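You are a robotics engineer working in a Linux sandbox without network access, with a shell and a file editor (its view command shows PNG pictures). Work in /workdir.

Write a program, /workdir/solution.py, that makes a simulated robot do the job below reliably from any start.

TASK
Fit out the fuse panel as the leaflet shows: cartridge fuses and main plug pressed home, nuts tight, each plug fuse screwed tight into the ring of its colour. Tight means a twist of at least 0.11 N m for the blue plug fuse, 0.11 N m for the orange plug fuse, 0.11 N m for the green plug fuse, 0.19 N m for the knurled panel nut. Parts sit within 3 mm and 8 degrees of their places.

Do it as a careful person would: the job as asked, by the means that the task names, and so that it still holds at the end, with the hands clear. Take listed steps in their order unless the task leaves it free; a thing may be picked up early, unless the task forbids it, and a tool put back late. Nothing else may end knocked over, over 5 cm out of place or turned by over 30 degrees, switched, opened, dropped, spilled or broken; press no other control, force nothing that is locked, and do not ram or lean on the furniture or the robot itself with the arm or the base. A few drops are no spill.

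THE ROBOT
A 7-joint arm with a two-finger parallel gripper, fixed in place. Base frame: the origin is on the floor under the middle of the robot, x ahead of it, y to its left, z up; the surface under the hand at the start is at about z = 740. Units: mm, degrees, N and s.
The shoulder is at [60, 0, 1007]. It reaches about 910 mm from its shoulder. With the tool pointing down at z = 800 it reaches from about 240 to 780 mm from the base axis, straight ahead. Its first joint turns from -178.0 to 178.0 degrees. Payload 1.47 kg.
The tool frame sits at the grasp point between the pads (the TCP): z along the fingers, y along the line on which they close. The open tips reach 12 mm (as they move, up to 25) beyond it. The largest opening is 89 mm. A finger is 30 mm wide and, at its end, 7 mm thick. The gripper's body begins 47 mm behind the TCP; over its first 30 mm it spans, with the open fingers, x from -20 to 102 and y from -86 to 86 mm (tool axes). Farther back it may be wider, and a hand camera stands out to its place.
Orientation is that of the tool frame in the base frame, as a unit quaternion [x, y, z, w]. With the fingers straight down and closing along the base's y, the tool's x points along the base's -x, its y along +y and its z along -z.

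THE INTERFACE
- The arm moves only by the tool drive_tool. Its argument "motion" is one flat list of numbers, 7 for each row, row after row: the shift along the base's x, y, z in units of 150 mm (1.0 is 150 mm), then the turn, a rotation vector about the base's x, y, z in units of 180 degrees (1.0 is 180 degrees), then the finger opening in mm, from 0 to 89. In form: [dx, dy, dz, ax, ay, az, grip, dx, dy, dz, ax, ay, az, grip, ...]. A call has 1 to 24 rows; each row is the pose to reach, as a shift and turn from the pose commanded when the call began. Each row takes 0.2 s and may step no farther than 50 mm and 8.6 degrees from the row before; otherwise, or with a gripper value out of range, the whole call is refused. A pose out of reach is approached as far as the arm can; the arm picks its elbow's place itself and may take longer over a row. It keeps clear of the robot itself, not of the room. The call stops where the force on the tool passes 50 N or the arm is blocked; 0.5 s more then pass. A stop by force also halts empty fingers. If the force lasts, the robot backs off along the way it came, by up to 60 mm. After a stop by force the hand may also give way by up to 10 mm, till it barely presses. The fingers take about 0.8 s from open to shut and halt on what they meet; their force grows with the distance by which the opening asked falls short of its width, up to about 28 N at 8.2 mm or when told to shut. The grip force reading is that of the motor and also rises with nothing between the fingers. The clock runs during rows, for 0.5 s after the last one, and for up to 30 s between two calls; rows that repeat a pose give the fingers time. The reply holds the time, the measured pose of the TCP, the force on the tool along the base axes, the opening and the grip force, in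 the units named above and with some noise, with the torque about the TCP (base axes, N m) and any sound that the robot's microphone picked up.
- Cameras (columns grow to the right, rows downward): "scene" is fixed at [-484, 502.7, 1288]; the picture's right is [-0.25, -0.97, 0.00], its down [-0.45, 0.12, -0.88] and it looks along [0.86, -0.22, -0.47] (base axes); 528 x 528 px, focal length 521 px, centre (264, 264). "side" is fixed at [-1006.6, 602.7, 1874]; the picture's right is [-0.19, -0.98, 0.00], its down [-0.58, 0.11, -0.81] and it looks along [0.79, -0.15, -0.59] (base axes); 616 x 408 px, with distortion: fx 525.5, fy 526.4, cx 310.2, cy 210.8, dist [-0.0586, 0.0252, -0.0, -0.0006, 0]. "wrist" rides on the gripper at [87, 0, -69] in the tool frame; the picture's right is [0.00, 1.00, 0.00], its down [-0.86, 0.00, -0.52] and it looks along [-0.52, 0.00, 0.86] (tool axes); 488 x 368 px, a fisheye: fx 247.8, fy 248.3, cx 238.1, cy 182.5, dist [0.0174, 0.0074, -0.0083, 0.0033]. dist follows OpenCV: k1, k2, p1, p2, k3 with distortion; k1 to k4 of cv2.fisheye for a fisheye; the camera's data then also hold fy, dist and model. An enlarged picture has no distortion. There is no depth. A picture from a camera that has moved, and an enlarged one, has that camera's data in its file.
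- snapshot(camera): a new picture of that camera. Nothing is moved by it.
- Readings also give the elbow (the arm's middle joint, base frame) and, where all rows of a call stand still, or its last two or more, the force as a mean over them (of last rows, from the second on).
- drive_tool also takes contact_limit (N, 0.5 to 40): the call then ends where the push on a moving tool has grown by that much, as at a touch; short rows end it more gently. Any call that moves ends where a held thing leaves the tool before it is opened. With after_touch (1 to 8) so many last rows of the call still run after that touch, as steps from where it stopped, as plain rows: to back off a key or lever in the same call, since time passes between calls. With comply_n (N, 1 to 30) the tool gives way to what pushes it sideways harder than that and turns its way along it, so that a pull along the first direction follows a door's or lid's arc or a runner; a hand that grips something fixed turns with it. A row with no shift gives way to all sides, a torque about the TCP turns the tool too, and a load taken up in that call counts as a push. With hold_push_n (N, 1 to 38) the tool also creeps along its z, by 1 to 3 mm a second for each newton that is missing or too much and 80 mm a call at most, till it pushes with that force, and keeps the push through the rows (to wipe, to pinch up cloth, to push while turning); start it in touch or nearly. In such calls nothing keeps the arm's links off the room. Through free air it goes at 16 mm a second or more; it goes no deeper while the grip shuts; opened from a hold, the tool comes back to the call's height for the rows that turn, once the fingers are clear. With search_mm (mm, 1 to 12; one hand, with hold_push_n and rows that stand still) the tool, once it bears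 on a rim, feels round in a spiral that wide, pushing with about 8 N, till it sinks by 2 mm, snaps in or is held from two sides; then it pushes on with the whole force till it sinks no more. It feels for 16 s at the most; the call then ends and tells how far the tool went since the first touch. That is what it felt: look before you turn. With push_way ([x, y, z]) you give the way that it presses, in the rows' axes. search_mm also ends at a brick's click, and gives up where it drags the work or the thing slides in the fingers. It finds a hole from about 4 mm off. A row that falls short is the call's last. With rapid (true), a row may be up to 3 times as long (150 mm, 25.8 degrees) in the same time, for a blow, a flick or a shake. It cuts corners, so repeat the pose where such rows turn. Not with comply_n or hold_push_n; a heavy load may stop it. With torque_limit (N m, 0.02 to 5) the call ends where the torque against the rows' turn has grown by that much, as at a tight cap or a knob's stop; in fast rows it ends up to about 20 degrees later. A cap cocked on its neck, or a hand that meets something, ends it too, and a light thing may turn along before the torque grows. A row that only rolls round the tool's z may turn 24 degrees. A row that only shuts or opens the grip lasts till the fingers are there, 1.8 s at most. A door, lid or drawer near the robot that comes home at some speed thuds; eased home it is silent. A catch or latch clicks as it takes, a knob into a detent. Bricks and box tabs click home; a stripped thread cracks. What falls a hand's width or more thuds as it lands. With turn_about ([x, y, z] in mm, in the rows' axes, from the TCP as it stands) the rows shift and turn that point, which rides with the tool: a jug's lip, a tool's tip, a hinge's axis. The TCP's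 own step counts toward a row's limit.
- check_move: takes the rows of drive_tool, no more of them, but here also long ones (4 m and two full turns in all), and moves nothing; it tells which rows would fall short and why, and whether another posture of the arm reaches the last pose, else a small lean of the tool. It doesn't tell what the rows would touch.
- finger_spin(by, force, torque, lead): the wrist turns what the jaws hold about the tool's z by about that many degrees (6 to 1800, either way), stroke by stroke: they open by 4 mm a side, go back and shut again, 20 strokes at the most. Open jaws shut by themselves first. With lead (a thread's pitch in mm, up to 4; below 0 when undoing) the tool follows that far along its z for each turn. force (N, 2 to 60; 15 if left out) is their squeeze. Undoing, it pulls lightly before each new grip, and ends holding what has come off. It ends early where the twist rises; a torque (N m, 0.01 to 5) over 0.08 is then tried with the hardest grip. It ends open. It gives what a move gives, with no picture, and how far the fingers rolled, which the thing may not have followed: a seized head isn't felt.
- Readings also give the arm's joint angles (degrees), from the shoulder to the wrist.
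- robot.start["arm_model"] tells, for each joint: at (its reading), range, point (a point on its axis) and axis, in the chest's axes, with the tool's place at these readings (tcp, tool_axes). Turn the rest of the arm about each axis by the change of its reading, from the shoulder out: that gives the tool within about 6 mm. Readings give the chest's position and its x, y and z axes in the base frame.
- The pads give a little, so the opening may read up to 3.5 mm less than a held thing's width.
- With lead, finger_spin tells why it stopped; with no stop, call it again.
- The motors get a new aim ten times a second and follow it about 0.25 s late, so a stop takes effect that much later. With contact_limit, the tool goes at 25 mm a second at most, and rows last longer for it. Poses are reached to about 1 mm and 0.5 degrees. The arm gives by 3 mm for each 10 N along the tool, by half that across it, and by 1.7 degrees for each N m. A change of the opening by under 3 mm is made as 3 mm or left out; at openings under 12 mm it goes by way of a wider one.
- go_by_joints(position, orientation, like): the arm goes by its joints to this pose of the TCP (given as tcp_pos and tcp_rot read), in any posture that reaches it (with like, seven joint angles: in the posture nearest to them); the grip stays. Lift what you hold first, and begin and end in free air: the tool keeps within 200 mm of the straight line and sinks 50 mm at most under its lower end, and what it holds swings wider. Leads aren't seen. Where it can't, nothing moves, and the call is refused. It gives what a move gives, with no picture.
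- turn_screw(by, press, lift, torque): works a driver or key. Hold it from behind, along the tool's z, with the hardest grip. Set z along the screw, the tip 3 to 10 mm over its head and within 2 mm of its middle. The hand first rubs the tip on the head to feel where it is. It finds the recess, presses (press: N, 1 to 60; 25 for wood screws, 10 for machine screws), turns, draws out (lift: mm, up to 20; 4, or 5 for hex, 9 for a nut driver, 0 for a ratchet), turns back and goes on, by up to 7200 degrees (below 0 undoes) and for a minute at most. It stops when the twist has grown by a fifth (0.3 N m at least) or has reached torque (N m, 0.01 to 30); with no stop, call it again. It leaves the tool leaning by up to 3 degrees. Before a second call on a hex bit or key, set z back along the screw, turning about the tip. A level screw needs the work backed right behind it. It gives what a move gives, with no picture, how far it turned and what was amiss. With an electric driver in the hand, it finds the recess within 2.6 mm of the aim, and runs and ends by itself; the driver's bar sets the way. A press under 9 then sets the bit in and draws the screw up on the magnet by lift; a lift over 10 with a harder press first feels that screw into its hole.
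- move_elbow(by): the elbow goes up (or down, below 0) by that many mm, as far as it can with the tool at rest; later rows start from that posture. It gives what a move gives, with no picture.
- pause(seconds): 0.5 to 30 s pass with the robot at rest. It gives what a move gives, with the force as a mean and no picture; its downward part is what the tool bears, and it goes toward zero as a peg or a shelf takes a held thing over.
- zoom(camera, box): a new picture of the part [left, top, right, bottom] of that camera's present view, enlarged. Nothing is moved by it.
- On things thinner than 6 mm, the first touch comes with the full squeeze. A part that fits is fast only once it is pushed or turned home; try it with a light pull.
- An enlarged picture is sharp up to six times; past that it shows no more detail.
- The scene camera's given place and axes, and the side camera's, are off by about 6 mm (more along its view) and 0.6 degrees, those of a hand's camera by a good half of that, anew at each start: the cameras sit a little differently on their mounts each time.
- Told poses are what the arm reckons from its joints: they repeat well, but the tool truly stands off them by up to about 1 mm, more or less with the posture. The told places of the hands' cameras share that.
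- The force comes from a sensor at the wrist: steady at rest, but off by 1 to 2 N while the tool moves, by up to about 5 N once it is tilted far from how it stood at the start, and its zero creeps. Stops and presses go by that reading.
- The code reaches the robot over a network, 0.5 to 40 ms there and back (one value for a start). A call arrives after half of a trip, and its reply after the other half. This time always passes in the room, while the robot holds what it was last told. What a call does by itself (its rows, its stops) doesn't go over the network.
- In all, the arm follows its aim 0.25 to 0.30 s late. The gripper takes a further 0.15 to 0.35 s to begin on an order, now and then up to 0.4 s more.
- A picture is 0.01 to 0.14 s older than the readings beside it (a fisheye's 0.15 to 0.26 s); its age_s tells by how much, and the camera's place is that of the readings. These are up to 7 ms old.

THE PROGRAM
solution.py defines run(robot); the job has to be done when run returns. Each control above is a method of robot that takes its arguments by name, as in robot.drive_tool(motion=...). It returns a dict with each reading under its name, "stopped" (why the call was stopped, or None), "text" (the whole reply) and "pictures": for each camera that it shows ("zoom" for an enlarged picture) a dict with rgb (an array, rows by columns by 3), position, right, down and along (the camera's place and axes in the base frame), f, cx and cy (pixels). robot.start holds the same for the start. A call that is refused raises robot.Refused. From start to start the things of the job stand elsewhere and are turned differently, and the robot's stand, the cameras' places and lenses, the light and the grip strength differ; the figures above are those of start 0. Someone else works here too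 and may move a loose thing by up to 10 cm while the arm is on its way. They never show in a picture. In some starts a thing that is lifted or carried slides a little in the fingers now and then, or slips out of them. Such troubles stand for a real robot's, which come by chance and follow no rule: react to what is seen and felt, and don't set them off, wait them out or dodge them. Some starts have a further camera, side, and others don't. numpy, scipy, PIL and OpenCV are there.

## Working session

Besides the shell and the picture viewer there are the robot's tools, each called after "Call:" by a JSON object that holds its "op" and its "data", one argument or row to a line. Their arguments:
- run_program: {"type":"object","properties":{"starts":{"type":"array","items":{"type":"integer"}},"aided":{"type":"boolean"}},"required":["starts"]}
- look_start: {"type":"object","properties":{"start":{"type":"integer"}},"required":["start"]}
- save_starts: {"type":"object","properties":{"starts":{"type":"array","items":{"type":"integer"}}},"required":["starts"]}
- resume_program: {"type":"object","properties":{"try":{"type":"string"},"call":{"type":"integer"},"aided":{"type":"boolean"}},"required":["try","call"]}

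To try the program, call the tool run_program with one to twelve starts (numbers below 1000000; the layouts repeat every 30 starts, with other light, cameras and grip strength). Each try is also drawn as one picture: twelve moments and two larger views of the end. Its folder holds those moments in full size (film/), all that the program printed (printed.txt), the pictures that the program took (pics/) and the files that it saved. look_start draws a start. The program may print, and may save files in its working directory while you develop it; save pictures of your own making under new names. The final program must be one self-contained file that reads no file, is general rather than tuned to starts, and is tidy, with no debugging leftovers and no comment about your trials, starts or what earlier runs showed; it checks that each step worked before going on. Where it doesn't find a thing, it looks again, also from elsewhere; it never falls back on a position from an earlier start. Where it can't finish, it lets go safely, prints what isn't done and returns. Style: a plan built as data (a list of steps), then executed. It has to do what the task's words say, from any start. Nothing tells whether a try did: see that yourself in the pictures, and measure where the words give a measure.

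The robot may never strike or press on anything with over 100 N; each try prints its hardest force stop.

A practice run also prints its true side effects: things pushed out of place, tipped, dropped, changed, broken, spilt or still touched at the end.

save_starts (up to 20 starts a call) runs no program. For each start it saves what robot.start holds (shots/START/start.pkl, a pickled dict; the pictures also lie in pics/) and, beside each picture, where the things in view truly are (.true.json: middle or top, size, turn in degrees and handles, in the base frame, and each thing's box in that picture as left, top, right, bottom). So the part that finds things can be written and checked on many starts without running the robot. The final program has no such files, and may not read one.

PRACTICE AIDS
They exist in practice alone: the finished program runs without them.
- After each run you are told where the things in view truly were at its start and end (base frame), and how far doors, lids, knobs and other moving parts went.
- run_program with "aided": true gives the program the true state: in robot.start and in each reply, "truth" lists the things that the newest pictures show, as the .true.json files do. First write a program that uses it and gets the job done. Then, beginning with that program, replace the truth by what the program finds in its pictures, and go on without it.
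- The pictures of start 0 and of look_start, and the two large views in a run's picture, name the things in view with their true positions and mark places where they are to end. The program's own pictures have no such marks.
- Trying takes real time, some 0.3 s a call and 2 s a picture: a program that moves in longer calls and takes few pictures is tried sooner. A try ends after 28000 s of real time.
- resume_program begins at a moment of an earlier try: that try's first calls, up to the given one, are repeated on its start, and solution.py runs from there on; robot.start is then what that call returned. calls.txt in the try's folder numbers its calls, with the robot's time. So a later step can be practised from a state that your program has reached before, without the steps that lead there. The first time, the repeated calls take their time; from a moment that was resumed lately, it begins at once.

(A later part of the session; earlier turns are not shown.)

```bash
cd /workdir; cat -n src/h_fitting.py; cat src/z_dev.py
```

```text
     1	
     2	
     3	# ---------------------------------------------------------------- fitting parts to the panel
     4	
     5	@dataclass(frozen=True)
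     6	class Press:
     7	    force: float
     8	
     9	
    10	@dataclass(frozen=True)
    11	class Screw:
    12	    pitch: float
    13	    torque: float
    14	
    15	
    16	@dataclass(frozen=True, eq=False)
    17	class Step:
    18	    title: str
    19	    kind: Optional[Kind]  # None for the plug fuse of the ring's colour
    20	    seat: np.ndarray  # the part's final pose in the panel's frame
    21	    fasten: Union[Press, Screw, None] = None
    22	
    23	
    24	SEARCH = [(0, 0), (1, 0), (-1, 0), (0, 1), (0, -1), (2, 0), (-2, 0), (1, 1), (-1, -1), (1, -1), (-1, 1)]
    25	
    26	
    27	class Fitter(Handler):
    28	    """Carries out the steps of a plan."""
    29	
    30	    ATTEMPTS = 7
    31	    STROKE_END = 168.0
    32	
    33	    def insert(self, step):
    34	        """Puts the load into its seat and returns its pose there, or None if this grip will not do."""
    35	        arm, bench, kind, load = self.arm, self.bench, step.kind, self.load
    36	        for _ in range(3):
    37	            tools, cost = self.seat_costs(kind, [inverse(load.held)], [load.width], bench.panel @ step.seat)
    38	            if not np.isfinite(cost.min()):
    39	                return None
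    40	            self.travel(within_reach(shift(z=kind.entry + 24) @ tools[cheapest(cost)]), rest=2)
    41	            view = self.check_load()
    42	            pose, panel = arm.pose @ load.held, bench.panel
    43	            if kind is not PANEL_COVER:
    44	                view = self.camera.snapshot()
    45	                view.cover.append(carry(pose, kind.points))
    46	                panel = bench.follow_panel([view])
    47	                if panel is None:
    48	                    raise Trouble('the panel has moved')
    49	            goal = kind.nearest(pose, panel @ step.seat) @ inverse(load.held)
    50	            keep('insert', [view], bench, step.title, pose, arm.pose)  #DEV
    51	            if np.linalg.norm(turn_between(tools[cheapest(cost)], goal)) < 5 and self.feel_in(kind, goal):
    52	                return arm.pose @ load.held
    53	        raise Trouble(f'the {kind.name} did not go in')
    54	
    55	    def feel_in(self, kind, goal):
    56	        """Lowers the load at the goal, and a little beside it if it lands on the rim."""
    57	        arm = self.arm
    58	        ahead = unit(goal[:3, 0] * (1, 1, 0))
    59	        for along, across in SEARCH:
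    60	            trial = shift(*0.9 * (along * ahead + across * np.cross(UP, ahead))) @ goal
    61	            for gap in (9, 5.5, 2.5):
    62	                if not arm.reach(within_reach(shift(z=kind.entry + gap) @ trial) if gap > 6 else shift(z=kind.entry + gap) @ trial, 8):
    63	                    raise Trouble(f'the {kind.name} did not get over its seat')
    64	            unloaded, start = arm.force, arm.pose
    65	            arm.reach(shift(z=-4) @ trial, 1.3, contact_limit=3.5)
    66	            if not arm.holding:
    67	                raise Trouble(f'the {kind.name} has slipped out')
    68	            log('  felt', (along, across), 'height', arm.pose[2, 3] - goal[2, 3], 'side', (start[:3, 3] - trial[:3, 3])[:2], (arm.pose[:3, 3] - goal[:3, 3])[:2], arm.force)  #DEV
    69	            reached = arm.bear(kind.push, unloaded) if kind.push else arm.pose
    70	            if reached[2, 3] - goal[2, 3] < kind.inside:
    71	                return True
    72	            arm.reach(shift(z=4) @ arm.pose, 4)
    73	        arm.reach(shift(z=14) @ arm.pose, 7)
    74	        return False
    75	
    76	    def bring(self, step, pose=None):
    77	        """Fetches a part, takes a better hold of it if need be, and puts it into its seat."""
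    78	        for _ in range(4):
    79	            pose = self.locate(step.kind) if pose is None else pose
    80	            self.pick(step.kind, pose, self.bench.panel @ step.seat)
    81	            pose = self.insert(step)
    82	            if pose is not None:
    83	                return pose
    84	            self.set_down()
    85	        raise Trouble(f'no grip takes the {step.kind.name} to its seat')
    86	
    87	    def upright_tool(self, step, roll):
    88	        """The plain grip, from straight above, on a seated part: the one nearest to this roll."""
    89	        grip = min(step.kind.grips, key=lambda grip: grip.cost)
    90	        tools = self.bench.panel @ step.seat @ np.array(step.kind.twins) @ grip.tool
    91	        _, rolls, lean, _ = posture(tools)
    92	        return tools[np.argmin(np.abs(rolls - roll) + 1000 * ((lean > 3) | (np.abs(rolls) > self.STROKE_END)))], grip.width
    93	
    94	    def press(self, step):
    95	        """Presses a part home with the shut fingertips, which also tell how deep it sits."""
    96	        arm = self.arm
    97	        tool, _ = self.upright_tool(step, arm.stance[5])
    98	        crown = carry(self.bench.panel @ step.seat, step.kind.points)[:, 2].max()
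    99	        tool[2, 3] = crown + tip_reach(0)
   100	        self.travel(within_reach(shift(z=26) @ tool), rest=0)
   101	        arm.fingers(0)
   102	        arm.reach(shift(z=14) @ tool, 6, contact_limit=4)
   103	        unloaded = arm.force
   104	        arm.reach(shift(z=-4) @ tool, 1.5, contact_limit=4)
   105	        for force in (step.fasten.force, step.fasten.force + 10):
   106	            height = arm.bear(force, unloaded)[2, 3] - tool[2, 3]
   107	            log('  pressed', force, 'height', height)  #DEV
   108	            if height < 1.5:
   109	                break
   110	        self.withdraw()
   111	        if abs(height) > 1.5 + 1.5 * (height < 0):
   112	            raise Trouble(f'the {step.kind.name} is not pressed home')
   113	
   114	    def turn(self, held, degrees, stride, pitch=0.0, **limits):
   115	        """Turns the gripped part clockwise about its own axis; returns how far it went."""
   116	        arm, before = self.arm, self.arm.joints[6]
   117	        count = max(1, int(np.ceil(abs(degrees) / stride)))
   118	        arm.drive([arm.aim @ held @ shift(z=-pitch * turn / 360) @ spin(z=-turn) @ inverse(held)
   119	                   for turn in np.arange(1, count + 1) * degrees / count], **limits)
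   120	        return arm.joints[6] - before
   121	
   122	    def tighten(self, held, torque, slack):
   123	        """Turns on in small steps while the part resists. True once it bears the torque."""
   124	        arm = self.arm
   125	        for count in range(25):
   126	            twist = arm.twist - slack
   127	            log('    twist', twist, arm.joints[6], arm.force, arm.pose[2, 3])  #DEV
   128	            if twist > torque:
   129	                arm.rest(1)
   130	                if arm.twist - slack > torque - 0.03:
   131	                    return True
   132	            elif arm.joints[6] > self.STROKE_END + 3 or (count >= 3 and twist < 0.06):
   133	                break
   134	            self.turn(held, 3, 1.5)
   135	        return False
   136	
   137	    def screw(self, step, pose):
   138	        """Turns a part down its thread, stroke by stroke, until it is tight."""
   139	        arm, kind, thread = self.arm, step.kind, step.fasten
   140	        seat = self.bench.panel @ step.seat
   141	        tool, width = self.upright_tool(step, -self.STROKE_END)
   142	        centred = shift(z=(inverse(tool) @ seat)[2, 3]) @ DOWN
   143	        left = pose[2, 3] - seat[2, 3]
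   144	        if self.load and posture(arm.pose)[2] < 7 and apart(self.load.held, centred) < 3:
   145	            held, self.load, stride = self.load.held, None, 8
   146	        else:
   147	            if self.load:
   148	                self.let_go()
   149	            tool = shift(z=left) @ tool
   150	            arm.fingers(width + self.RELEASE)
   151	            self.travel(within_reach(shift(z=35) @ tool), rest=0)
   152	            self.close_on(tool, width)
   153	            held, stride = centred, 18
   154	        slack = []
   155	        while left > -3:
   156	            room = self.STROKE_END - arm.joints[6]
   157	            if room < 6:
   158	                arm.fingers(width + self.RELEASE)
   159	                slack.append(arm.twist)
   160	                if held is not centred:
   161	                    part = arm.pose @ held
   162	                    held, stride = centred, 18
   163	                    arm.reach(frame(part[:3, 3], (swing(part[:3, 2], UP) @ arm.pose @ DOWN)[:3, :3]) @ inverse(centred), 2)
   164	                self.turn(centred, -30 * ((arm.joints[6] + self.STROKE_END + 2) // 30), 24)
   165	                slack.append(arm.twist)
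   166	                arm.fingers(0)
   167	                if not -3.5 < arm.width - width < 2.5:
   168	                    raise Trouble(f'the {kind.name} is no longer between the fingers')
   169	                continue
   170	            free = (left - 1.2) / thread.pitch * 360
   171	            degrees, pace = (min(room, free), stride) if free > 20 else (room, 7)
   172	            went = self.turn(held, degrees, pace, thread.pitch, torque_limit=0.1)
   173	            left -= went * thread.pitch / 360
   174	            log('  stroke', went, 'left', left, 'z', arm.pose[2, 3], arm.force, 'twist', arm.twist, arm.width, arm.reply['stopped'])  #DEV
   175	            if arm.reply['stopped'] or arm.twist > 0.1:
   176	                if self.tighten(held, thread.torque, np.mean(slack + [0])):
   177	                    self.let_go()
   178	                    return
   179	            elif went < degrees - 15:
   180	                raise Trouble('the wrist does not turn')
   181	        raise Trouble(f'the {kind.name} turns without getting tight')
   182	
   183	    def inspect(self, step):
   184	        """The pose of the part on or near the step's seat, or None; the panel is seen along with it."""
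   185	        bench, kind = self.bench, step.kind
   186	        seat = bench.panel @ step.seat
   187	        if kind is PANEL_COVER:
   188	            pose, views = self.examine_cover(seat)
   189	            if pose is not None:
   190	                bench.follow_panel(views, PANEL_CASE[:1] + moved(COVER_PLATE[:1], step.seat, True) + PANEL_TOPS)
   191	            return pose
   192	        shown = [(look, points) for look, points in kind.shape
   193	                 if seat[2, 3] < BENCH + RIM or carry(seat, points)[:, 2].max() > BENCH + COVER_TOP + 3]
   194	        first = self.look_at(seat[:3, 3] + 8 * UP, kind.radius + 18)
   195	        views = [first, self.look_at(seat[:3, 3] + 8 * UP, kind.radius + 18, first)]
   196	        wide = self.camera.snapshot()
   197	        wide.cover.append(carry(shift(z=3) @ seat, kind.points))
   198	        bench.follow_panel([wide])
   199	        pose, quality = measure(kind, shown, [bench.panel @ step.seat], views, 9, (3, 3, 4, 6, 6, 6))
   200	        log('inspect', quality, np.array(kind.miss(pose, bench.panel @ step.seat)), (inverse(bench.panel) @ pose)[:3, 3] - step.seat[:3, 3], report(self, kind, pose))  #DEV
   201	        return kind.tidy(pose) if quality > 0.4 else None
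   202	
   203	    def sits(self, step, pose, highest):
   204	        if pose is None:
   205	            return False
   206	        aside, above, askew = step.kind.miss(pose, self.bench.panel @ step.seat)
   207	        return aside < 2.5 and -3 < above < highest and askew < (2 if step.kind is PANEL_COVER else 7)
   208	
   209	    def ring_colour(self, step):
   210	        """The colour of the ring round a socket."""
   211	        middle = self.bench.panel @ shift(*step.seat[:2, 3], COVER_TOP)
   212	        ring = carry(middle, lathe((23.7, 0)))
   213	        views = []
   214	        for _ in range(2):
   215	            views.append(self.look_at(middle[:3, 3], 45, *views))
   216	            shares = {colour: sample(views[-1].look(colour), views[-1].project(ring)).mean() for colour in COLOURS}
   217	            second, best = sorted(shares, key=shares.get)[-2:]
   218	            log('ring', shares)  #DEV
   219	            if shares[best] > shares[second] + 0.25:
   220	                return best
   221	        raise Trouble('the colour of the ring is not clear')
   222	
   223	    def attempt(self, step, again):
   224	        bench, kind = self.bench, step.kind
   225	        pose = self.inspect(step) if again else None
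   226	        if not self.sits(step, pose, kind.inside if step.fasten else 2):
   227	            pose = self.bring(step, pose)
   228	        if isinstance(step.fasten, Screw):
   229	            self.screw(step, pose)
   230	        elif self.load:
   231	            self.let_go()
   232	        if isinstance(step.fasten, Press):
   233	            self.press(step)
   234	        bench.fitted[step.title] = (kind, step.seat)
   235	        try:
   236	            pose = self.inspect(step)
   237	        finally:
   238	            del bench.fitted[step.title]
   239	        if not self.sits(step, pose, 2):
   240	            raise Trouble(f'the {kind.name} does not sit right')
   241	        bench.forget(pose[:3, 3])
   242	        bench.fitted[step.title] = (kind, inverse(bench.panel) @ pose)
   243	        if kind is PANEL_COVER:
   244	            bench.cover = None
   245	
   246	    def carry_out(self, step):
   247	        """Does one step; after a mishap it frees the hand, looks round again and tries anew."""
   248	        for number in range(self.ATTEMPTS):
   249	            try:
   250	                log('=====', step.title, number)  #DEV
   251	                if number:
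   252	                    self.free_hand()
   253	                if self.bench is None:
   254	                    self.begin()
   255	                if number or not self.surveys:
   256	                    self.survey()
   257	                if step.kind is None:
   258	                    step = replace(step, kind=PLUG_FUSES[self.ring_colour(step)])
   259	                self.attempt(step, number > 0)
   260	                return True
   261	            except Trouble as trouble:
   262	                print(f'{step.title}: {trouble}')
   263	        return False
   264	
   265	    def finish(self):
   266	        """Lets go of anything held and takes the hand well clear of the work."""
   267	        try:
   268	            self.free_hand()
   269	            if self.bench is not None:
   270	                self.travel(from_stance(np.r_[self.hub(), 0, 0, np.clip(self.arm.stance[5], -90, 90)]))
   271	        except Trouble as trouble:
   272	            print(f'while clearing the hand: {trouble}')
   273	
   274	
   275	# ---------------------------------------------------------------- the job
   276	
   277	PLAN = [
   278	    *[Step(f'cartridge fuse {number}', CARTRIDGE_FUSE, shift(*at, 23) @ spin(y=90), Press(force=15))
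   279	      for number, at in enumerate(CLIPS, 1)],
   280	    Step('cover', PANEL_COVER, shift(z=RIM)),
   281	    *[Step(f'nut {number}', PANEL_NUT, shift(*at, 44.3), Screw(pitch=1.0, torque=0.28))
   282	      for number, at in enumerate(STUDS, 1)],
   283	    *[Step(f'plug fuse {number}', None, shift(*at, 35), Screw(pitch=3.6, torque=0.19))
   284	      for number, at in enumerate(SOCKETS, 1)],
   285	    Step('main plug', PLUG, shift(*MAIN_SOCKET, 45) @ spin(z=90), Press(force=22)),
   286	]
   287	
   288	
   289	def run(robot):
   290	    fitter = Fitter(robot)
   291	    remaining = list(PLAN)
   292	    remaining = prepare(fitter, remaining)  #DEV
   293	    while remaining and fitter.carry_out(remaining[0]):
   294	        print(f'done: {remaining.pop(0).title}')
   295	    fitter.finish()
   296	    if remaining:
   297	        print('not done: ' + ', '.join(step.title for step in remaining))


# ---------------------------------------------------------------- development only
import builtins, pickle, time, os
np.set_printoptions(precision=2, suppress=True, linewidth=200)
_dev = dict(log=None, trace=None, arm=None, n=0, t0=time.time(), truth={}, on=False)


def log(*a):
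    s = ' '.join(f'{v:.2f}' if isinstance(v, (float, np.floating)) else str(v) for v in a)
    if not _dev['on']:
        if _dev.get('say'): builtins.print(s)
        return
    t = _dev['arm'].reply['t']
    for f in (_dev['log'], _dev['trace']): builtins.print(f'{t:.0f}/{time.time() - _dev["t0"]:.0f}', s, file=f, flush=True)


def print(*a):
    builtins.print(*a)
    if _dev['on']: log('>>', *a)


def six(pose):
    return np.r_[pose[:3, 3], turn_between(np.eye(4), pose)]


def trace(arm, rows, last, limits):
    if not _dev['on']: return
    r = arm.reply; known = ('t', 'tcp_pos', 'tcp_rot', 'contact_force', 'moment', 'width', 'grasp_force', 'joint angles', 'elbow', 'chest position', 'chest axes', "joints allow a turn about the tool's z of")
    extra = [l for l in r['text'].split('\n') if l.split(':')[0] not in known and not l.startswith('truth')]
    builtins.print('   ', r['t'], len(rows), limits or '', 'p', arm.pose[:3, 3], 'lag', last[:3, 3] - arm.pose[:3, 3], 'F', r['contact_force'], 'Mz', r['moment'][2], 'w', r['width'], 'q', np.round(r['joint angles']).astype(int), extra, file=_dev['trace'], flush=True)
    odd = [l for l in extra if not l.startswith(('mean force', 'stops so far')) and 'as much as was asked' not in l]
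    if odd: log('      !', odd)


def draw(tag, views, shape, pose, stacked=False):
    if not _dev['on']: return
    ims = []
    for view in views[:5]:
        z = 2 if view.fisheye else 1
        im = np.ascontiguousarray(cv2.resize(view.picture['rgb'][:, :, ::-1], None, fx=z, fy=z, interpolation=cv2.INTER_CUBIC))
        m = edge_marks(view, ordered(shape, pose, view, stacked), pose, 0.7)
        for u, w in zip((view.project(carry(pose, m[:, :3])) + .5) * z - .5, m[:, 7]): cv2.circle(im, (int(u[0] * 16), int(u[1] * 16)), 14, (0, 255, 0) if w > .2 else (255, 0, 255), -1, cv2.LINE_AA, 4)
        ims.append(im)
    h = max(i.shape[0] for i in ims); _dev['n'] += 1
    cv2.imwrite(f'd{_dev["n"]:03d}_{_dev["arm"].reply["t"]:.0f}_{tag.split()[-1]}.jpg', np.hstack([np.pad(i, ((0, h - i.shape[0]), (0, 0), (0, 0))) for i in ims]), [1, 85])


def keep(tag, views, bench, *more):
    if not _dev['on']: return
    _dev['n'] += 1
    pickle.dump(dict(views=[(v.picture, v.cover) for v in views], fix=views[0].eye.fix, wood=views[0].eye.wood, panel=bench.panel, fitted={k: (v[0].name, v[1]) for k, v in bench.fitted.items()}, more=more), open(f'k{_dev["n"]:03d}_{tag}.pkl', 'wb'))


def report(handler, kind, pose):
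    s = f'at {carry(inverse(handler.bench.panel), pose[:3, 3]).round(1)} tilt {angle(pose[:3, 2], UP):.1f}'
    name = {'nut': 'knurled panel nut', 'cover': 'panel cover'}.get(kind.name, kind.name)
    c = carry(pose, (0, 0, 11.3)) if kind is PANEL_COVER else pose[:3, 3]
    T = [t for t in _dev['truth'] if t['name'] == name]
    if T:
        t = min(T, key=lambda t: np.linalg.norm(c - t['centre'])); s += f' err {(c - t["centre"]).round(1)} t{t.get("tilt")}'
    return s


def prepare(fitter, steps):
    _dev.update(on=True, log=open('log.txt', 'w'), trace=open('trace.txt', 'w'), arm=fitter.arm, t0=time.time())
    call = fitter.arm.call

    def spy(control, **kw):
        r = call(control, **kw)
        if 'truth' in r and r.get('pictures'): _dev['truth'] = r['truth']
        if control in ('zoom', 'snapshot'):
            p = list(r['pictures'].values())[0]; a = fitter.arm
            builtins.print('    pic', control, 'cam-reading', np.array(p['position']) - (a.pose @ fitter.camera.mount)[:3, 3], file=_dev['trace'], flush=True)
        return r
    fitter.arm.call = spy
    return steps
```

```bash
cd /workdir; cat dev/lg.sh dev/tr.sh; ls runs; bash dev/lg.sh 011_start11 | cut -c1-190 | head -230
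```

```text
#!/bin/bash
# lg.sh RUN [from] [to] : compact log
awk -F/ -v a=${2:-0} -v b=${3:-99999} '$1>=a && $1<=b' /workdir/runs/$1/log.txt | grep -v -e sightings -e ' board ' -e ' block ' -e ' carton ' -e 'as much as' -e 'follow panel 0.[5-9]' -e 'follow panel 1' -e ' hover 0.[6-9]' -e ' hover 1' -e '>> done' -e ' wall ' | sed -e 's/stopped in row.*/STOP/' -e 's#^\([0-9]*\)/[0-9]*#\1#' -e 's/  */ /g' -e 's/\[ /[/g' -e 's/ \]/]/g' | awk '/stroke/{n++; if(n>1 && $0~/None/) next} /=====/{n=0} $2=="twist"{tw=tw" "$3; next} {if(tw!=""){print "   tw" substr(tw,1,150); tw=""} print}' | cut -c1-${4:-170}
#!/bin/bash
# tr.sh RUN from to : compact trace
awk -v a=$2 -v b=$3 '{t=$1; sub(/\/.*/,"",t); if(t+0>0) T=t+0} T>=a && T<=b' /workdir/runs/$1/trace.txt | grep -v -e cam-reading -e sightings -e '  ! ' | sed -e "s/\"stopped in row \([0-9]*\)[^\"]*\"/STOP\1/" -e "s/'stops so far[^']*'//" -e "s/'mean force[^']*'//" -e 's/  */ /g' -e 's/\[ /[/g' -e 's/ \]/]/g' -e 's/\[\]//' -e "s/'contact_limit'/c/" -e "s/'torque_limit'/t/" -e 's/, / /g' | cut -c1-${4:-190}
002_start0
003_start0
004_start0
005_start0
006_start0
007_start0
008_start0
009_start1
009_start4
009_start6
009_start7
010_start0
010_start10
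010_start11
010_start12
010_start13
010_start14
010_start15
010_start16
010_start17
010_start2
010_start8
010_start9
011_start0
011_start11
011_start6
011_start7
012_start7
0 ===== cartridge fuse 1 0
0 cover roughly 0.32 [400. 385. 743.] -45.00
20 search panel 0.46 [532.23 497.43 770.]
33 search panel 0.43 [535.06 497.43 770.]
49 calibrated 0.84 [3.04 4.35 -1.85 -0.01 0.06 0.17] [534.25 492.26 742.26] -45.03
49 cover 0.45 0.86 [-18.5 -165.21 2.06 -0.25 -0.12 1.99]
61 examine cartridge fuse 0.98 at [-250.6 -57. 22.9] tilt 89.7 err [0.4 0.8 1.9] t8
65 examine cartridge fuse 0.96 at [-250.5 -57. 22.9] tilt 89.7 err [0.5 0.7 1.9] t8
65 grip cost 29.84 onward 25.10 width 13.70 gap 16 pitch 90.00 posture [605.32 -67.21 0.25 0.23]
82 in hand cartridge fuse 1.00 [0.57 -0.24 -0.54 0. -0.23 -0.34] held [0.15 -0.23 21.77] at [-96.2 23.4 56.6] tilt 89.5 err [0.3 1.1 2.6] t8
86 felt (0, 0) height 6.55 side [-0.04 0.21] [-0.34 0.11] [-0.4 0. 0.1]
98 ! ['heard: snap']
101 pressed 15 height 1.49
111 inspect 0.89 [0.3 2.37 0.19] [-0.09 -0.29 2.37] at [-96.7 25.8 25.4] tilt 89.8 err [0. 1.3 2.4] t17
111 >> cartridge fuse 1: the cartridge fuse does not sit right
111 ===== cartridge fuse 1 1
126 cover 0.45 0.83 [-18.53 -165.25 1.72 -0.3 -0.19 1.96]
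141 inspect 0.91 [0.41 1.86 0.26] [-0.37 0.16 1.86] at [-97. 26.3 24.9] tilt 89.8 err [0.1 1.1 1.9] t17
154 pressed 15 height 1.19
163 inspect 0.90 [0.36 2.76 0.2] [-0.04 -0.35 2.76] at [-96.6 25.7 25.8] tilt 89.8 err [0.1 1.2 2.8] t18
163 >> cartridge fuse 1: the cartridge fuse does not sit right
163 ===== cartridge fuse 1 2
179 cover 0.45 0.84 [-18.38 -165.32 1.53 -0.46 -0.23 1.99]
194 inspect 0.89 [0.4 2.16 0.49] [-0.21 -0.34 2.16] at [-96.8 25.8 25.2] tilt 89.5 err [-0.1 1.4 2.2] t18
207 pressed 15 height 1.19
217 inspect 0.89 [0.53 1.99 0.32] [-0.2 -0.49 1.99] at [-96.8 25.6 25.] tilt 90.3 err [-0.1 1.4 2.] t18
217 ===== cartridge fuse 2 0
220 examine cartridge fuse 0.95 at [-249.7 -105.1 22.2] tilt 88.3 err [-0.7 0.4 1.2] t8
223 examine cartridge fuse 0.96 at [-250.1 -104.4 23.5] tilt 89.8 err [-0.4 1.1 2.5] t8
223 grip cost 0.20 onward -0.35 width 13.70 gap 16 pitch 90.00 posture [561.62 -65.54 0.19 0.18]
238 in hand cartridge fuse 0.99 [0.14 -0.28 -0.02 -0. -0.01 -0.27] held [-0.18 -0.28 22.31] at [-96. -26.1 56.6] tilt 89.7 err [-0.1 1.3 2.6] t9
243 felt (0, 0) height 5.86 side [-0.34 0.07] [-0.14 0.57] [0.2 -0.4 0.]
256 ! ['heard: snap']
258 pressed 15 height 1.69
266 pressed 25 height 1.19
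275 inspect 0.81 [0.37 2.41 0.17] [0.37 -0.02 2.41] at [-96.2 -26.1 25.4] tilt 89.8 err [0.5 1.4 2.4] t22
275 >> cartridge fuse 2: the cartridge fuse does not sit right
275 ===== cartridge fuse 2 1
290 cover 0.45 0.85 [-18.48 -165.07 2.04 -0.2 -0.06 1.96]
305 inspect 0.82 [0.33 1.99 0.25] [0.33 -0. 1.99] at [-96.3 -26.1 25.] tilt 89.7 err [0.2 1.4 2.] t22
319 pressed 15 height 1.19
328 inspect 0.82 [0.47 1.63 0.27] [0.33 -0.33 1.63] at [-96.3 -26.4 24.6] tilt 90.3 err [0.1 1.3 1.6] t23
328 ===== cover 0
334 examine cover 0.88 at [-17.7 -164.9 2.] tilt 0.2 err [0.7 0.8 2.3] t0
334 grip cost 5.38 onward 3.82 width 10 gap 16 pitch 0.00 posture [442.74 2.02 0.24 0.]
350 in hand cover 0.94 [0.11 0.47 0.48 -0.14 -0.14 -0.13] held [-0.46 4. 30.29] at [-0.4 0.5 69.] tilt 0.4 err [-0.1 0.6 1.3] t0
356 felt (0, 0) height 1.60 side [0.68 0.32] [0.18 0.52] [0.1 0.2 -2.4]
366 examine cover 0.94 at [-0.1 0.7 36.3] tilt 0.1 err [0.2 0.5 2.6] t0
366 >> cover: the cover does not sit right
366 ===== cover 1
381 follow panel 0.49 [0.36 -0.29 1.91 0.09 -0.11 -0.01]
381 cover 0.43 0.79 [-0.72 0.5 36.69 0.17 0.09 -0.01]
395 examine cover 0.92 at [-0.6 1. 36.5] tilt 0.2 err [0.3 0.3 2.8] t0
395 grip cost 156.29 onward 150.00 width 10 gap 16 pitch 0.00 posture [609.21 1.45 0.22 0.04]
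410 in hand cover 0.95 [-0.52 0.5 0.25 -0.16 -0.07 -0.08] held [-0.48 4.03 30.59] at [0. -0.3 69.8] tilt 0.3 err [0. 0.3 2.1] t0
416 felt (0, 0) height 2.19 side [-0.5 0.21] [0.2 0.31] [-0.4 -0.3 -2.2]
426 examine cover 0.94 at [0.3 0.9 36.8] tilt 0.3 err [0. 0.8 3.1] t0
426 >> cover: the cover does not sit right
426 ===== cover 2
442 cover 0.46 0.69 [0.25 0.14 36.17 0.73 0. 0.08]
456 examine cover 0.93 at [0.5 0.6 36.5] tilt 0.4 err [0.2 0.5 2.8] t0
456 grip cost 156.18 onward 150.00 width 10 gap 16 pitch 0.00 posture [608.6 1.46 0.36 0.1]
471 in hand cover 0.94 [0.24 0.47 0.47 -0.14 -0.02 -0.13] held [0.18 3.99 30.69] at [0.1 0.3 69.3] tilt 0.3 err [0.7 0.4 1.6] t0
477 felt (0, 0) height 1.99 side [-0.79 0.44] [0.21 0.24] [0. -0.2 -2.5]
487 examine cover 0.94 at [0.4 0.4 36.6] tilt 0.2 err [1.1 0.2 2.9] t0
487 >> cover: the cover does not sit right
487 ===== cover 3
502 cover 0.45 0.76 [0.58 -0.38 36.5 0.6 0.08 0.12]
516 examine cover 0.93 at [0.3 0.1 36.3] tilt 0.2 err [1. 0. 2.6] t0
516 grip cost 156.30 onward 150.00 width 10 gap 16 pitch 0.00 posture [608.9 1.51 0.2 0.1]
531 in hand cover 0.93 [0.05 0.42 0.29 -0. 0.07 -0.05] held [-0.87 3.92 29.84] at [0. 0.1 69.8] tilt 0.2 err [0.7 0.9 2.1] t0
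537 felt (0, 0) height 1.74 side [-0.48 -0.54] [0.72 0.46] [0.1 0.1 -2.2]
547 examine cover 0.94 at [0.3 0.2 36.4] tilt 0.1 err [0.9 -0.2 2.7] t0
547 >> cover: the cover does not sit right
547 ===== cover 4
562 cover 0.43 0.79 [0.51 0.18 35.81 0.31 -0.21 -0.07]
577 examine cover 0.93 at [0.4 0.4 36.1] tilt 0.2 err [0.9 -0.3 2.4] t0
577 grip cost 156.20 onward 150.00 width 10 gap 16 pitch 0.00 posture [608.68 1.41 0.18 0.09]
592 in hand cover 0.93 [-0.23 0.47 -0.01 -0.17 0.04 -0.04] held [-0.44 4. 30.18] at [-0.2 -1.2 69.3] tilt 0.1 err [0.6 0.1 1.6] t0
598 felt (0, 0) height 2.32 side [-0.55 -0.35] [0.45 0.05] [0. -0.2 -2.3]
608 examine cover 0.95 at [0.4 0.2 36.4] tilt 0.1 err [1. -0.5 2.7] t0
608 >> cover: the cover does not sit right
608 ===== cover 5
624 cover 0.45 0.72 [0.44 0.05 33.8 0.59 -0.08 -0.09]
638 examine cover 0.88 at [0. -0. 33.7] tilt 0.2 err [0.2 -0.5 -0.] t0
643 examine cover 0.93 at [0.5 0.3 33.7] tilt 0.1 err [0.2 -0.5 -0.] t0
643 ===== nut 1 0
647 examine nut 0.94 at [-232.1 -233.5 7.3] tilt 1.6 err [-0.5 0.6 0.3] t0
650 examine nut 0.91 at [-232. -233.3 7.5] tilt 0.6 err [-0.3 0.7 0.5] t0
650 grip cost -1.29 onward -2.61 width 23.70 gap 16 pitch 0.00 posture [436.97 59.34 0.65 0.59]
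670 in hand nut 0.90 [0.56 -0.42 0.54 0.25 -0.05 -0.] held [0.48 -0.44 22.74] at [-136.7 -1.2 76.3] tilt 0.2 err [-0.8 0.3 -0.7] t1
675 felt (0, 0) height 6.11 side [-0.77 -0.29] [-0.27 0.11] [-0.2 0.4 0.2]
684 stroke 307.10 left 4.20 z 811.60 [-0.5 0.2 -0.3] twist 0.04 23.10 None
772 stroke 183.30 left -0.79 z 806.60 [-0.4 1.1 0.1] twist -0.07 23.10 STOP
   tw -0.09 0.10 0.14 0.15 0.20 0.16 0.17 0.29 0.18 0.23 0.26 0.24 0.14 0.16 0.14 0.07 0.02
789 stroke 3.50 left -0.80 z 806.20 [0.1 0.4 -0.2] twist -0.17 23.10 STOP
   tw -0.19 0.20 0.30 0.20 0.23 0.19 0.19 0.12 0.10 0.07 0.09 0.18 0.24 0.30 0.26 0.22 0.21 0.14 0.10 0.09 0.04
812 stroke 3.20 left -0.81 z 806.20 [-1.3 1.6 0.] twist -0.16 23.10 STOP
   tw -0.18 0.17 0.28 0.24 0.19 0.16 0.20 0.14 0.12 0.01
830 stroke 5.20 left -0.82 z 806.20 [-0.4 0.1 0.5] twist -0.17 23.10 STOP
   tw -0.19 0.18 0.32 0.23 0.20 0.22 0.17 0.15 0.11 0.03
841 stroke 3.80 left -0.83 z 806.00 [0.2 0.3 0.4] twist -0.21 23.10 STOP
   tw -0.23 0.22 0.26 0.27 0.21 0.19 0.15 0.12 0.09 0.08 0.11 0.16 0.19 0.29 0.21 0.24 0.16 0.14 0.12 0.09 0.03
863 stroke 3.30 left -0.84 z 806.10 [0.5 0.4 -0.2] twist -0.15 23.10 STOP
   tw -0.17 0.23 0.29 0.24 0.25 0.17 0.16 0.14 0.11 0.04
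873 stroke 4.40 left -0.85 z 806.30 [-0.5 -0.2 0.] twist -0.14 23.10 STOP
   tw -0.16 0.24 0.34 0.24 0.23 0.20 0.18 0.15 0.08 0.02
884 stroke 3.50 left -0.86 z 806.10 [0. 0.4 -0.2] twist -0.20 23.10 STOP
   tw -0.22 0.18 0.23 0.26 0.17 0.22 0.19 0.15 0.13 0.06 0.10 0.19 0.30 0.27 0.20 0.17 0.15 0.16 0.11 0.06 0.08 0.16 0.25 0.20 0.20 0.18 0.12 0.09
924 stroke 7.70 left -1.15 z 805.70 [-1.2 -0.7 0.3] twist -0.14 23.10 STOP
   tw -0.16 0.21 0.31
937 inspect 0.93 [0.03 -0.05 0.51] [-0.01 -0.03 -0.05] at [-137. -0. 44.3] tilt 0.5 err [-0.5 0.4 0.3] t0
937 ===== nut 2 0
941 examine nut 0.88 at [-354.6 -106.3 7.7] tilt 0.1 err [-0.5 0. 0.7] t0
944 examine nut 0.88 at [-354.7 -106.4 7.2] tilt 0.6 err [-0.6 0. 0.2] t0
944 grip cost -0.24 onward -4.85 width 23.70 gap 16 pitch 0.00 posture [608.98 -57.86 0.57 0.42]
956 >> nut 2: the fingers did not close on the part
956 ===== nut 2 1
986 inspect 0.14 [3.4 -9.34 1.85] [3.37 -0.5 -9.34] at [140.4 -0.5 35.] tilt 1.8 err [196.1 -195.3 -9.] t0
990 examine nut 0.86 at [-352.3 -25.1 9.7] tilt 1.3 err [0.1 1.5 2.7] t0
994 examine nut 0.87 at [-352.1 -25.1 9.9] tilt 0.6 err [0.2 1.4 2.9] t0
994 grip cost 17.21 onward 1.68 width 23.70 gap 16 pitch 20.00 posture [588.99 -3.97 20.34 1.72]
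1012 in hand nut 0.77 [0.91 -0.33 -0.59 -0.07 -2.79 -0.03] held [-0.49 -0.32 23.37] at [136.9 -0.2 78.] tilt 2.8 err [0.9 0.4 3.] t0
1016 felt (0, 0) height 7.35 side [-0.86 0.45] [0.14 -0.25] [-0.1 -0.4 0.2]
1021 felt (1, 0) height 7.35 side [0.43 -0.22] [0.44 0.25] [-0.2 -0.1 -0.6]
1027 felt (-1, 0) height 7.85 side [-0.24 0.23] [-0.26 -0.85] [0.2 0.1 -0.1]
1032 felt (0, 1) height 8.35 side [-0.08 -0.26] [-0.16 0.25] [0.8 0. 0.]
1036 felt (0, -1) height 8.45 side [0.17 0.67] [-0.06 -0.05] [0.1 0. -0.7]
1042 felt (2, 0) height 9.95 side [-0.39 0.11] [0.54 0.95] [-1.5 -1.8 -0.9]
1047 felt (-2, 0) height 11.35 side [0.38 -0.1] [-0.16 -1.95] [0. -0.3 0.5]
1051 felt (1, 1) height 10.05 side [0.9 0.06] [-0.26 0.55] [0.8 -0.9 0.3]
1057 felt (-1, -1) height 12.45 side [0.69 -0.56] [1.14 -1.95] [0.1 0.2 0.6]
1062 felt (1, -1) height 10.65 side [-0.15 0.5] [0.94 1.15] [-0.9 0.3 -0.4]
1067 felt (-1, 1) height 12.45 side [-0.17 0.01] [-0.16 -0.25] [1.9 1.1 -0.7]
1070 in hand nut 0.85 [-1.66 0.47 2.2 0.47 -1.52 0.19] held [-2.29 0.1 25.56] at [137.2 -1.7 74.7] tilt 2.0 err [1.2 0.4 3.7] t3
1070 in hand nut 0.79 [-2.45 0.35 2.8 -0.65 1.63 -0.27] held [-2.79 0.09 26.19] at [137.3 -1.9 73.9] tilt 1.4 err [1.2 0.2 2.9] t3
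1074 felt (0, 0) height 7.41 side [-0.58 0.61] [-0.08 -0.19] [0.5 -0.4 -0.1]
1079 felt (1, 0) height 7.81 side [-1.71 0.24] [0.22 0.31] [0.3 -0.2 -0.1]
1084 felt (-1, 0) height 7.91 side [0.24 0.08] [-0.28 -0.59] [0.1 0.5 -0.3]
1088 felt (0, 1) height 8.11 side [-0.11 -0.52] [-0.18 -0.39] [0. -1.4 0.8]
1094 felt (0, -1) height 9.11 side [0.44 -0.06] [0.02 -0.89] [-0.1 -0.1 0.1]
1100 felt (2, 0) height 11.81 side [0.86 -0.13] [1.22 1.61] [-0.2 -0.6 0.3]
1105 felt (-2, 0) height 9.61 side [0.17 0.85] [-0.78 -1.19] [0.1 -0.1 0.4]
1110 felt (1, 1) height 12.01 side [0.36 -0.19] [-0.38 0.91] [-0.2 -0.1 1.]
1114 felt (-1, -1) height 10.01 side [-0.53 0.41] [0.12 -0.79] [-0.2 -0.1 0.]
1118 felt (1, -1) height 11.91 side [-0.38 0.06] [0.62 0.71] [0.2 -0.3 0.4]
1123 felt (-1, 1) height 10.91 side [0.51 0.25] [0.02 -0.89] [2. 2.4 0.1]
1126 in hand nut 0.79 [-0.68 -0.2 2.72 0.44 -2.6 0.2] held [-3.84 -0.18 28.77] at [135.7 -1.3 74.1] tilt 2.8 err [0.5 0.9 4.1] t0
1126 in hand nut 0.80 [-1.49 -0.56 3.11 -1.45 0.17 -0.56] held [-4.25 -0.24 29.3] at [135.7 -1.5 73.4] tilt 1.5 err [0.3 0.7 3.4] t0
1131 felt (0, 0) height 7.61 side [0.33 0.21] [0.23 0.11] [-0.2 0. -0.3]
1135 felt (1, 0) height 7.71 side [-0.01 0.24] [0.53 0.11] [0.3 -0.2 -0.6]
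1140 felt (-1, 0) height 8.61 side [-0.34 -0.62] [-0.07 -0.89] [0.7 0.4 0.5]
1142 ! ['STOP
1142 >> nut 2: the nut did not get over its seat
1142 ===== nut 2 2
1171 inspect 0.83 [0.51 8.9 1.07] [-0.3 0.41 8.9] at [136.7 0.4 53.2] tilt 1.1 err [0.6 -0. 3.2] t0
1171 grip cost 3.90 onward -7.84 width 23.70 gap 16 pitch 10.00 posture [588.56 -140.29 9.09 6.15]
1188 in hand nut 0.99 [0.46 -0.14 -0.34 -0.49 -0.64 0.09] held [0.96 -0.11 21.17] at [137. -0.4 77.7] tilt 0.7 err [0.2 0.3 2.7] t1
1192 felt (0, 0) height 7.33 side [-0.19 -0.29] [-0.29 0.01] [-0.3 0. 0.3]
1197 felt (1, 0) height 7.13 side [0.71 -0.1] [-0.49 0.01] [-0.1 -0.5 0.5]
1213 stroke 295.90 left 7.96 z 814.90 [0.8 -0.2 0.2] twist -0.02 23.10 None
1286 stroke 197.10 left 2.98 z 809.80 [-0.4 -0.6 0.2] twist -0.04 23.10 STOP
   tw -0.05 0.11 0.11 0.19 0.18 0.17 0.21 0.28 0.23 0.27 0.24 0.19 0.17 0.14 0.08 0.06
1301 stroke 3.00 left 2.97 z 809.40 [1.3 -0.6 -0.3] twist -0.07 23.10 STOP
   tw -0.08 0.21 0.29 0.22 0.19 0.22 0.18 0.14 0.12 0.05
1312 stroke 4.30 left 2.95 z 809.50 [-0.1 -0.3 0.5] twist -0.11 23.10 STOP
   tw -0.12 0.25 0.27 0.17 0.20 0.19 0.16 0.10 0.08 0.07 0.10 0.21 0.28 0.27 0.23 0.22 0.15 0.16 0.12 0.07
1338 stroke 6.30 left 2.94 z 809.70 [-0.4 0.6 0.1] twist -0.15 23.10 STOP
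   tw -0.16 0.22 0.28 0.22 0.20 0.18 0.18 0.14 0.09 0.05
1349 stroke 4.30 left 2.93 z 809.40 [0.7 0.8 -0.5] twist -0.12 23.10 STOP
   tw -0.13 0.20 0.34 0.23 0.19 0.17 0.16 0.16 0.09 0.02
1360 stroke 3.70 left 2.92 z 809.20 [-0.2 -0.6 0.3] twist -0.16 23.10 STOP
   tw -0.17 0.20 0.31 0.28 0.21 0.14 0.19 0.11 0.10 0.05
1371 stroke 5.50 left 2.90 z 809.10 [-1.2 -0.1 0.] twist -0.04 23.10 STOP
   tw -0.05 0.23 0.21 0.22 0.20 0.18 0.18 0.13 0.10 0.00
1381 stroke 3.20 left 2.89 z 809.20 [-1.2 -0.2 0.4] twist -0.11 23.10 STOP
   tw -0.12 0.23 0.34 0.24 0.19 0.17 0.18 0.12 0.05
1390 stroke 9.20 left 2.87 z 809.00 [-0.9 0.5 -0.1] twist -0.01 23.10 STOP
   tw -0.02 0.25 0.22 0.20 0.17 0.17 0.03
1397 stroke 12.60 left 2.83 z 809.00 [-0.4 0.9 0.4] twist -0.03 23.50 STOP
   tw -0.04 0.27 0.24 0.23 0.17 0.17 0.12 0.08 0.07 0.13 0.24 0.32 0.24 0.21 0.22 0.16 0.11 0.09 0.02
1416 stroke 3.00 left 2.82 z 808.60 [-0.8 0.6 0.3] twist -0.17 23.10 STOP
   tw -0.18 0.23 0.27 0.28 0.22 0.19 0.18 0.16 0.12 0.08 0.08 0.19 0.23 0.30 0.24 0.22 0.20 0.17 0.10 0.10 0.06 0.18 0.22 0.32
1453 inspect 0.84 [0.13 2.58 2.21] [-0.11 -0.08 2.58] at [136.9 -0.1 46.9] tilt 2.2 err [0.4 0. 2.9] t0
1453 >> nut 2: the nut does not sit right
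1453 ===== nut 2 3
1482 inspect 0.81 [0.1 2.71 0.42] [0.1 -0.01 2.71] at [137.1 -0. 47.] tilt 0.4 err [0.6 -0.3 3.] t0
1495 stroke 2.40 left 2.70 z 808.80 [-1. 0.8 -0.2] twist -0.19 24.10 STOP
   tw -0.19 0.12 0.09 0.11 0.22 0.28 0.28 0.25 0.20 0.19 0.14 0.12 0.10 0.08 0.19 0.29 0.31 0.17 0.24 0.18 0.19 0.12 0.10 0.02
1520 stroke 4.00 left 2.69 z 808.50 [-2.3 -0.8 0.3] twist -0.07 23.10 STOP
   tw -0.07 0.28 0.28 0.22 0.20 0.22 0.18 0.13 0.06 0.04
1530 stroke 3.40 left 2.68 z 808.40 [-1.3 0.6 0.1] twist -0.07 23.10 STOP
   tw -0.07 0.26 0.28 0.27 0.19 0.15 0.10 0.14 0.08 0.08 0.18 0.28 0.33 0.28 0.21 0.21 0.15 0.14 0.07 0.06 0.15 0.23 0.34 0.27 0.22
1557 stroke 49.10 left 2.54 z 807.80 [-0.7 0.3 -0.2] twist -0.04 23.50 STOP
   tw -0.04 0.26 0.25 0.23 0.18 0.15 0.11 0.04
1565 stroke 3.70 left 2.53 z 807.50 [-0.2 0.5 0.2] twist -0.13 23.10 STOP
   tw -0.13 0.28 0.36
1579 inspect 0.81 [0.15 1.54 0.98] [-0.05 -0.15 1.54] at [137. -0.1 45.8] tilt 1.0 err [0.5 -0.1 1.8] t0
1579 ===== plug fuse 1 0
1581 ring {'blue': np.float32(1.0), 'orange': np.float32(0.0), 'green': np.float32(0.0)}
1584 examine blue plug fuse 0.92 at [257.9 -179.9 19.1] tilt 0.4 err [0.2 -0.4 1.1] t0
1588 examine blue plug fuse 0.95 at [258.2 -179.5 20.2] tilt 0.2 err [0.8 -0.3 2.2] t0
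1588 grip cost 3.59 onward -3.25 width 32.90 gap 16 pitch 10.00 posture [491.56 80.42 10.03 9.91]
1610 in hand blue plug fuse 0.89 [0.42 -0.32 -0.12 -0.07 0.21 0.01] held [1.77 -0.3 30.63] at [34.5 31. 78.3] tilt 0.3 err [0.9 -0.3 2.3] t0
1617 felt (0, 0) height 5.14 side [-0.35 -0.22] [0.15 -0.22] [-0.3 0.4 0.9]
1634 stroke 314.10 left 3.90 z 809.80 [2.4 -0.8 1.8] twist 0.01 32.60 None
1645 stroke 208.40 left 1.82 z 807.40 [-0.1 -1.1 0.6] twist -0.15 32.30 STOP
   tw -0.15 0.17 0.19 0.19 0.20
1660 inspect 0.61 [0.29 1.88 0.55] [0.28 0.06 1.88] at [35.3 32.1 36.9] tilt 0.5 err [0.9 -0.3 1.9] t0
1660 ===== plug fuse 2 0
1662 ring {'blue': np.float32(0.0), 'orange': np.float32(0.9871975), 'green': np.float32(0.0)}
1665 examine orange plug fuse 0.96 at [196.4 -220.3 19.4] tilt 0.2 err [0.7 -0.1 1.4] t0
1668 examine orange plug fuse 0.95 at [196.5 -220.4 19.2] tilt 0.2 err [0.7 -0.3 1.2] t0
1668 grip cost 2.98 onward -3.69 width 32.90 gap 16 pitch 10.00 posture [417.3 -95.17 10.16 10.11]
1685 in hand orange plug fuse 0.74 [0.68 -0.02 -0.2 0.11 -0.15 -0.02] held [2.51 -0.04 30.95] at [90. 31.4 78.2] tilt 0.3 err [0.8 0.1 2.2] t0
1691 felt (0, 0) height 5.29 side [-0.23 -0.31] [-0.03 0.09] [-0.9 0.2 0.5]
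1711 stroke 307.90 left 3.93 z 809.70 [-2.5 3.7 1.2] twist -0.02 32.60 None
1723 stroke 220.30 left 1.72 z 807.00 [-2.5 1.7 0.3] twist -0.18 32.60 STOP
   tw -0.18 0.17 0.20
1736 inspect 0.66 [0.15 1.63 0.47] [0.1 -0.11 1.63] at [90.1 31.9 36.6] tilt 0.5 err [0.2 0.6 1.6] t0
1736 ===== plug fuse 3 0
1738 ring {'blue': np.float32(0.0), 'orange': np.float32(0.0), 'green': np.float32(1.0)}
1742 examine green plug fuse 0.94 at [348.7 111.7 20.4] tilt 0.2 err [1.4 0.3 2.4] t0
1746 examine green plug fuse 0.93 at [348.5 111.6 21.] tilt 0.0 err [1.3 0.3 3.] t0
1746 grip cost 40.97 onward 5.79 width 32.90 gap 16 pitch 40.00 posture [636.08 5.62 39.99 2.77]
1767 in hand green plug fuse 0.79 [-0.52 -0.52 0.49 0.12 0.59 0.1] held [-8.18 -0.56 28.13] at [35.3 -32.3 77.3] tilt 0.8 err [-0. -0.4 0.3] t1
1774 felt (0, 0) height 3.96 side [-0.3 0.54] [0.1 -0.16] [-0.3 0.5 -0.1]
1793 stroke 294.10 left 2.57 z 808.30 [0.1 0.5 2.9] twist 0.02 32.30 None
1806 stroke 83.80 left 0.38 z 805.90 [-0.3 1.6 -0.7] twist -0.15 32.30 STOP
   tw -0.15 0.17 0.19
```

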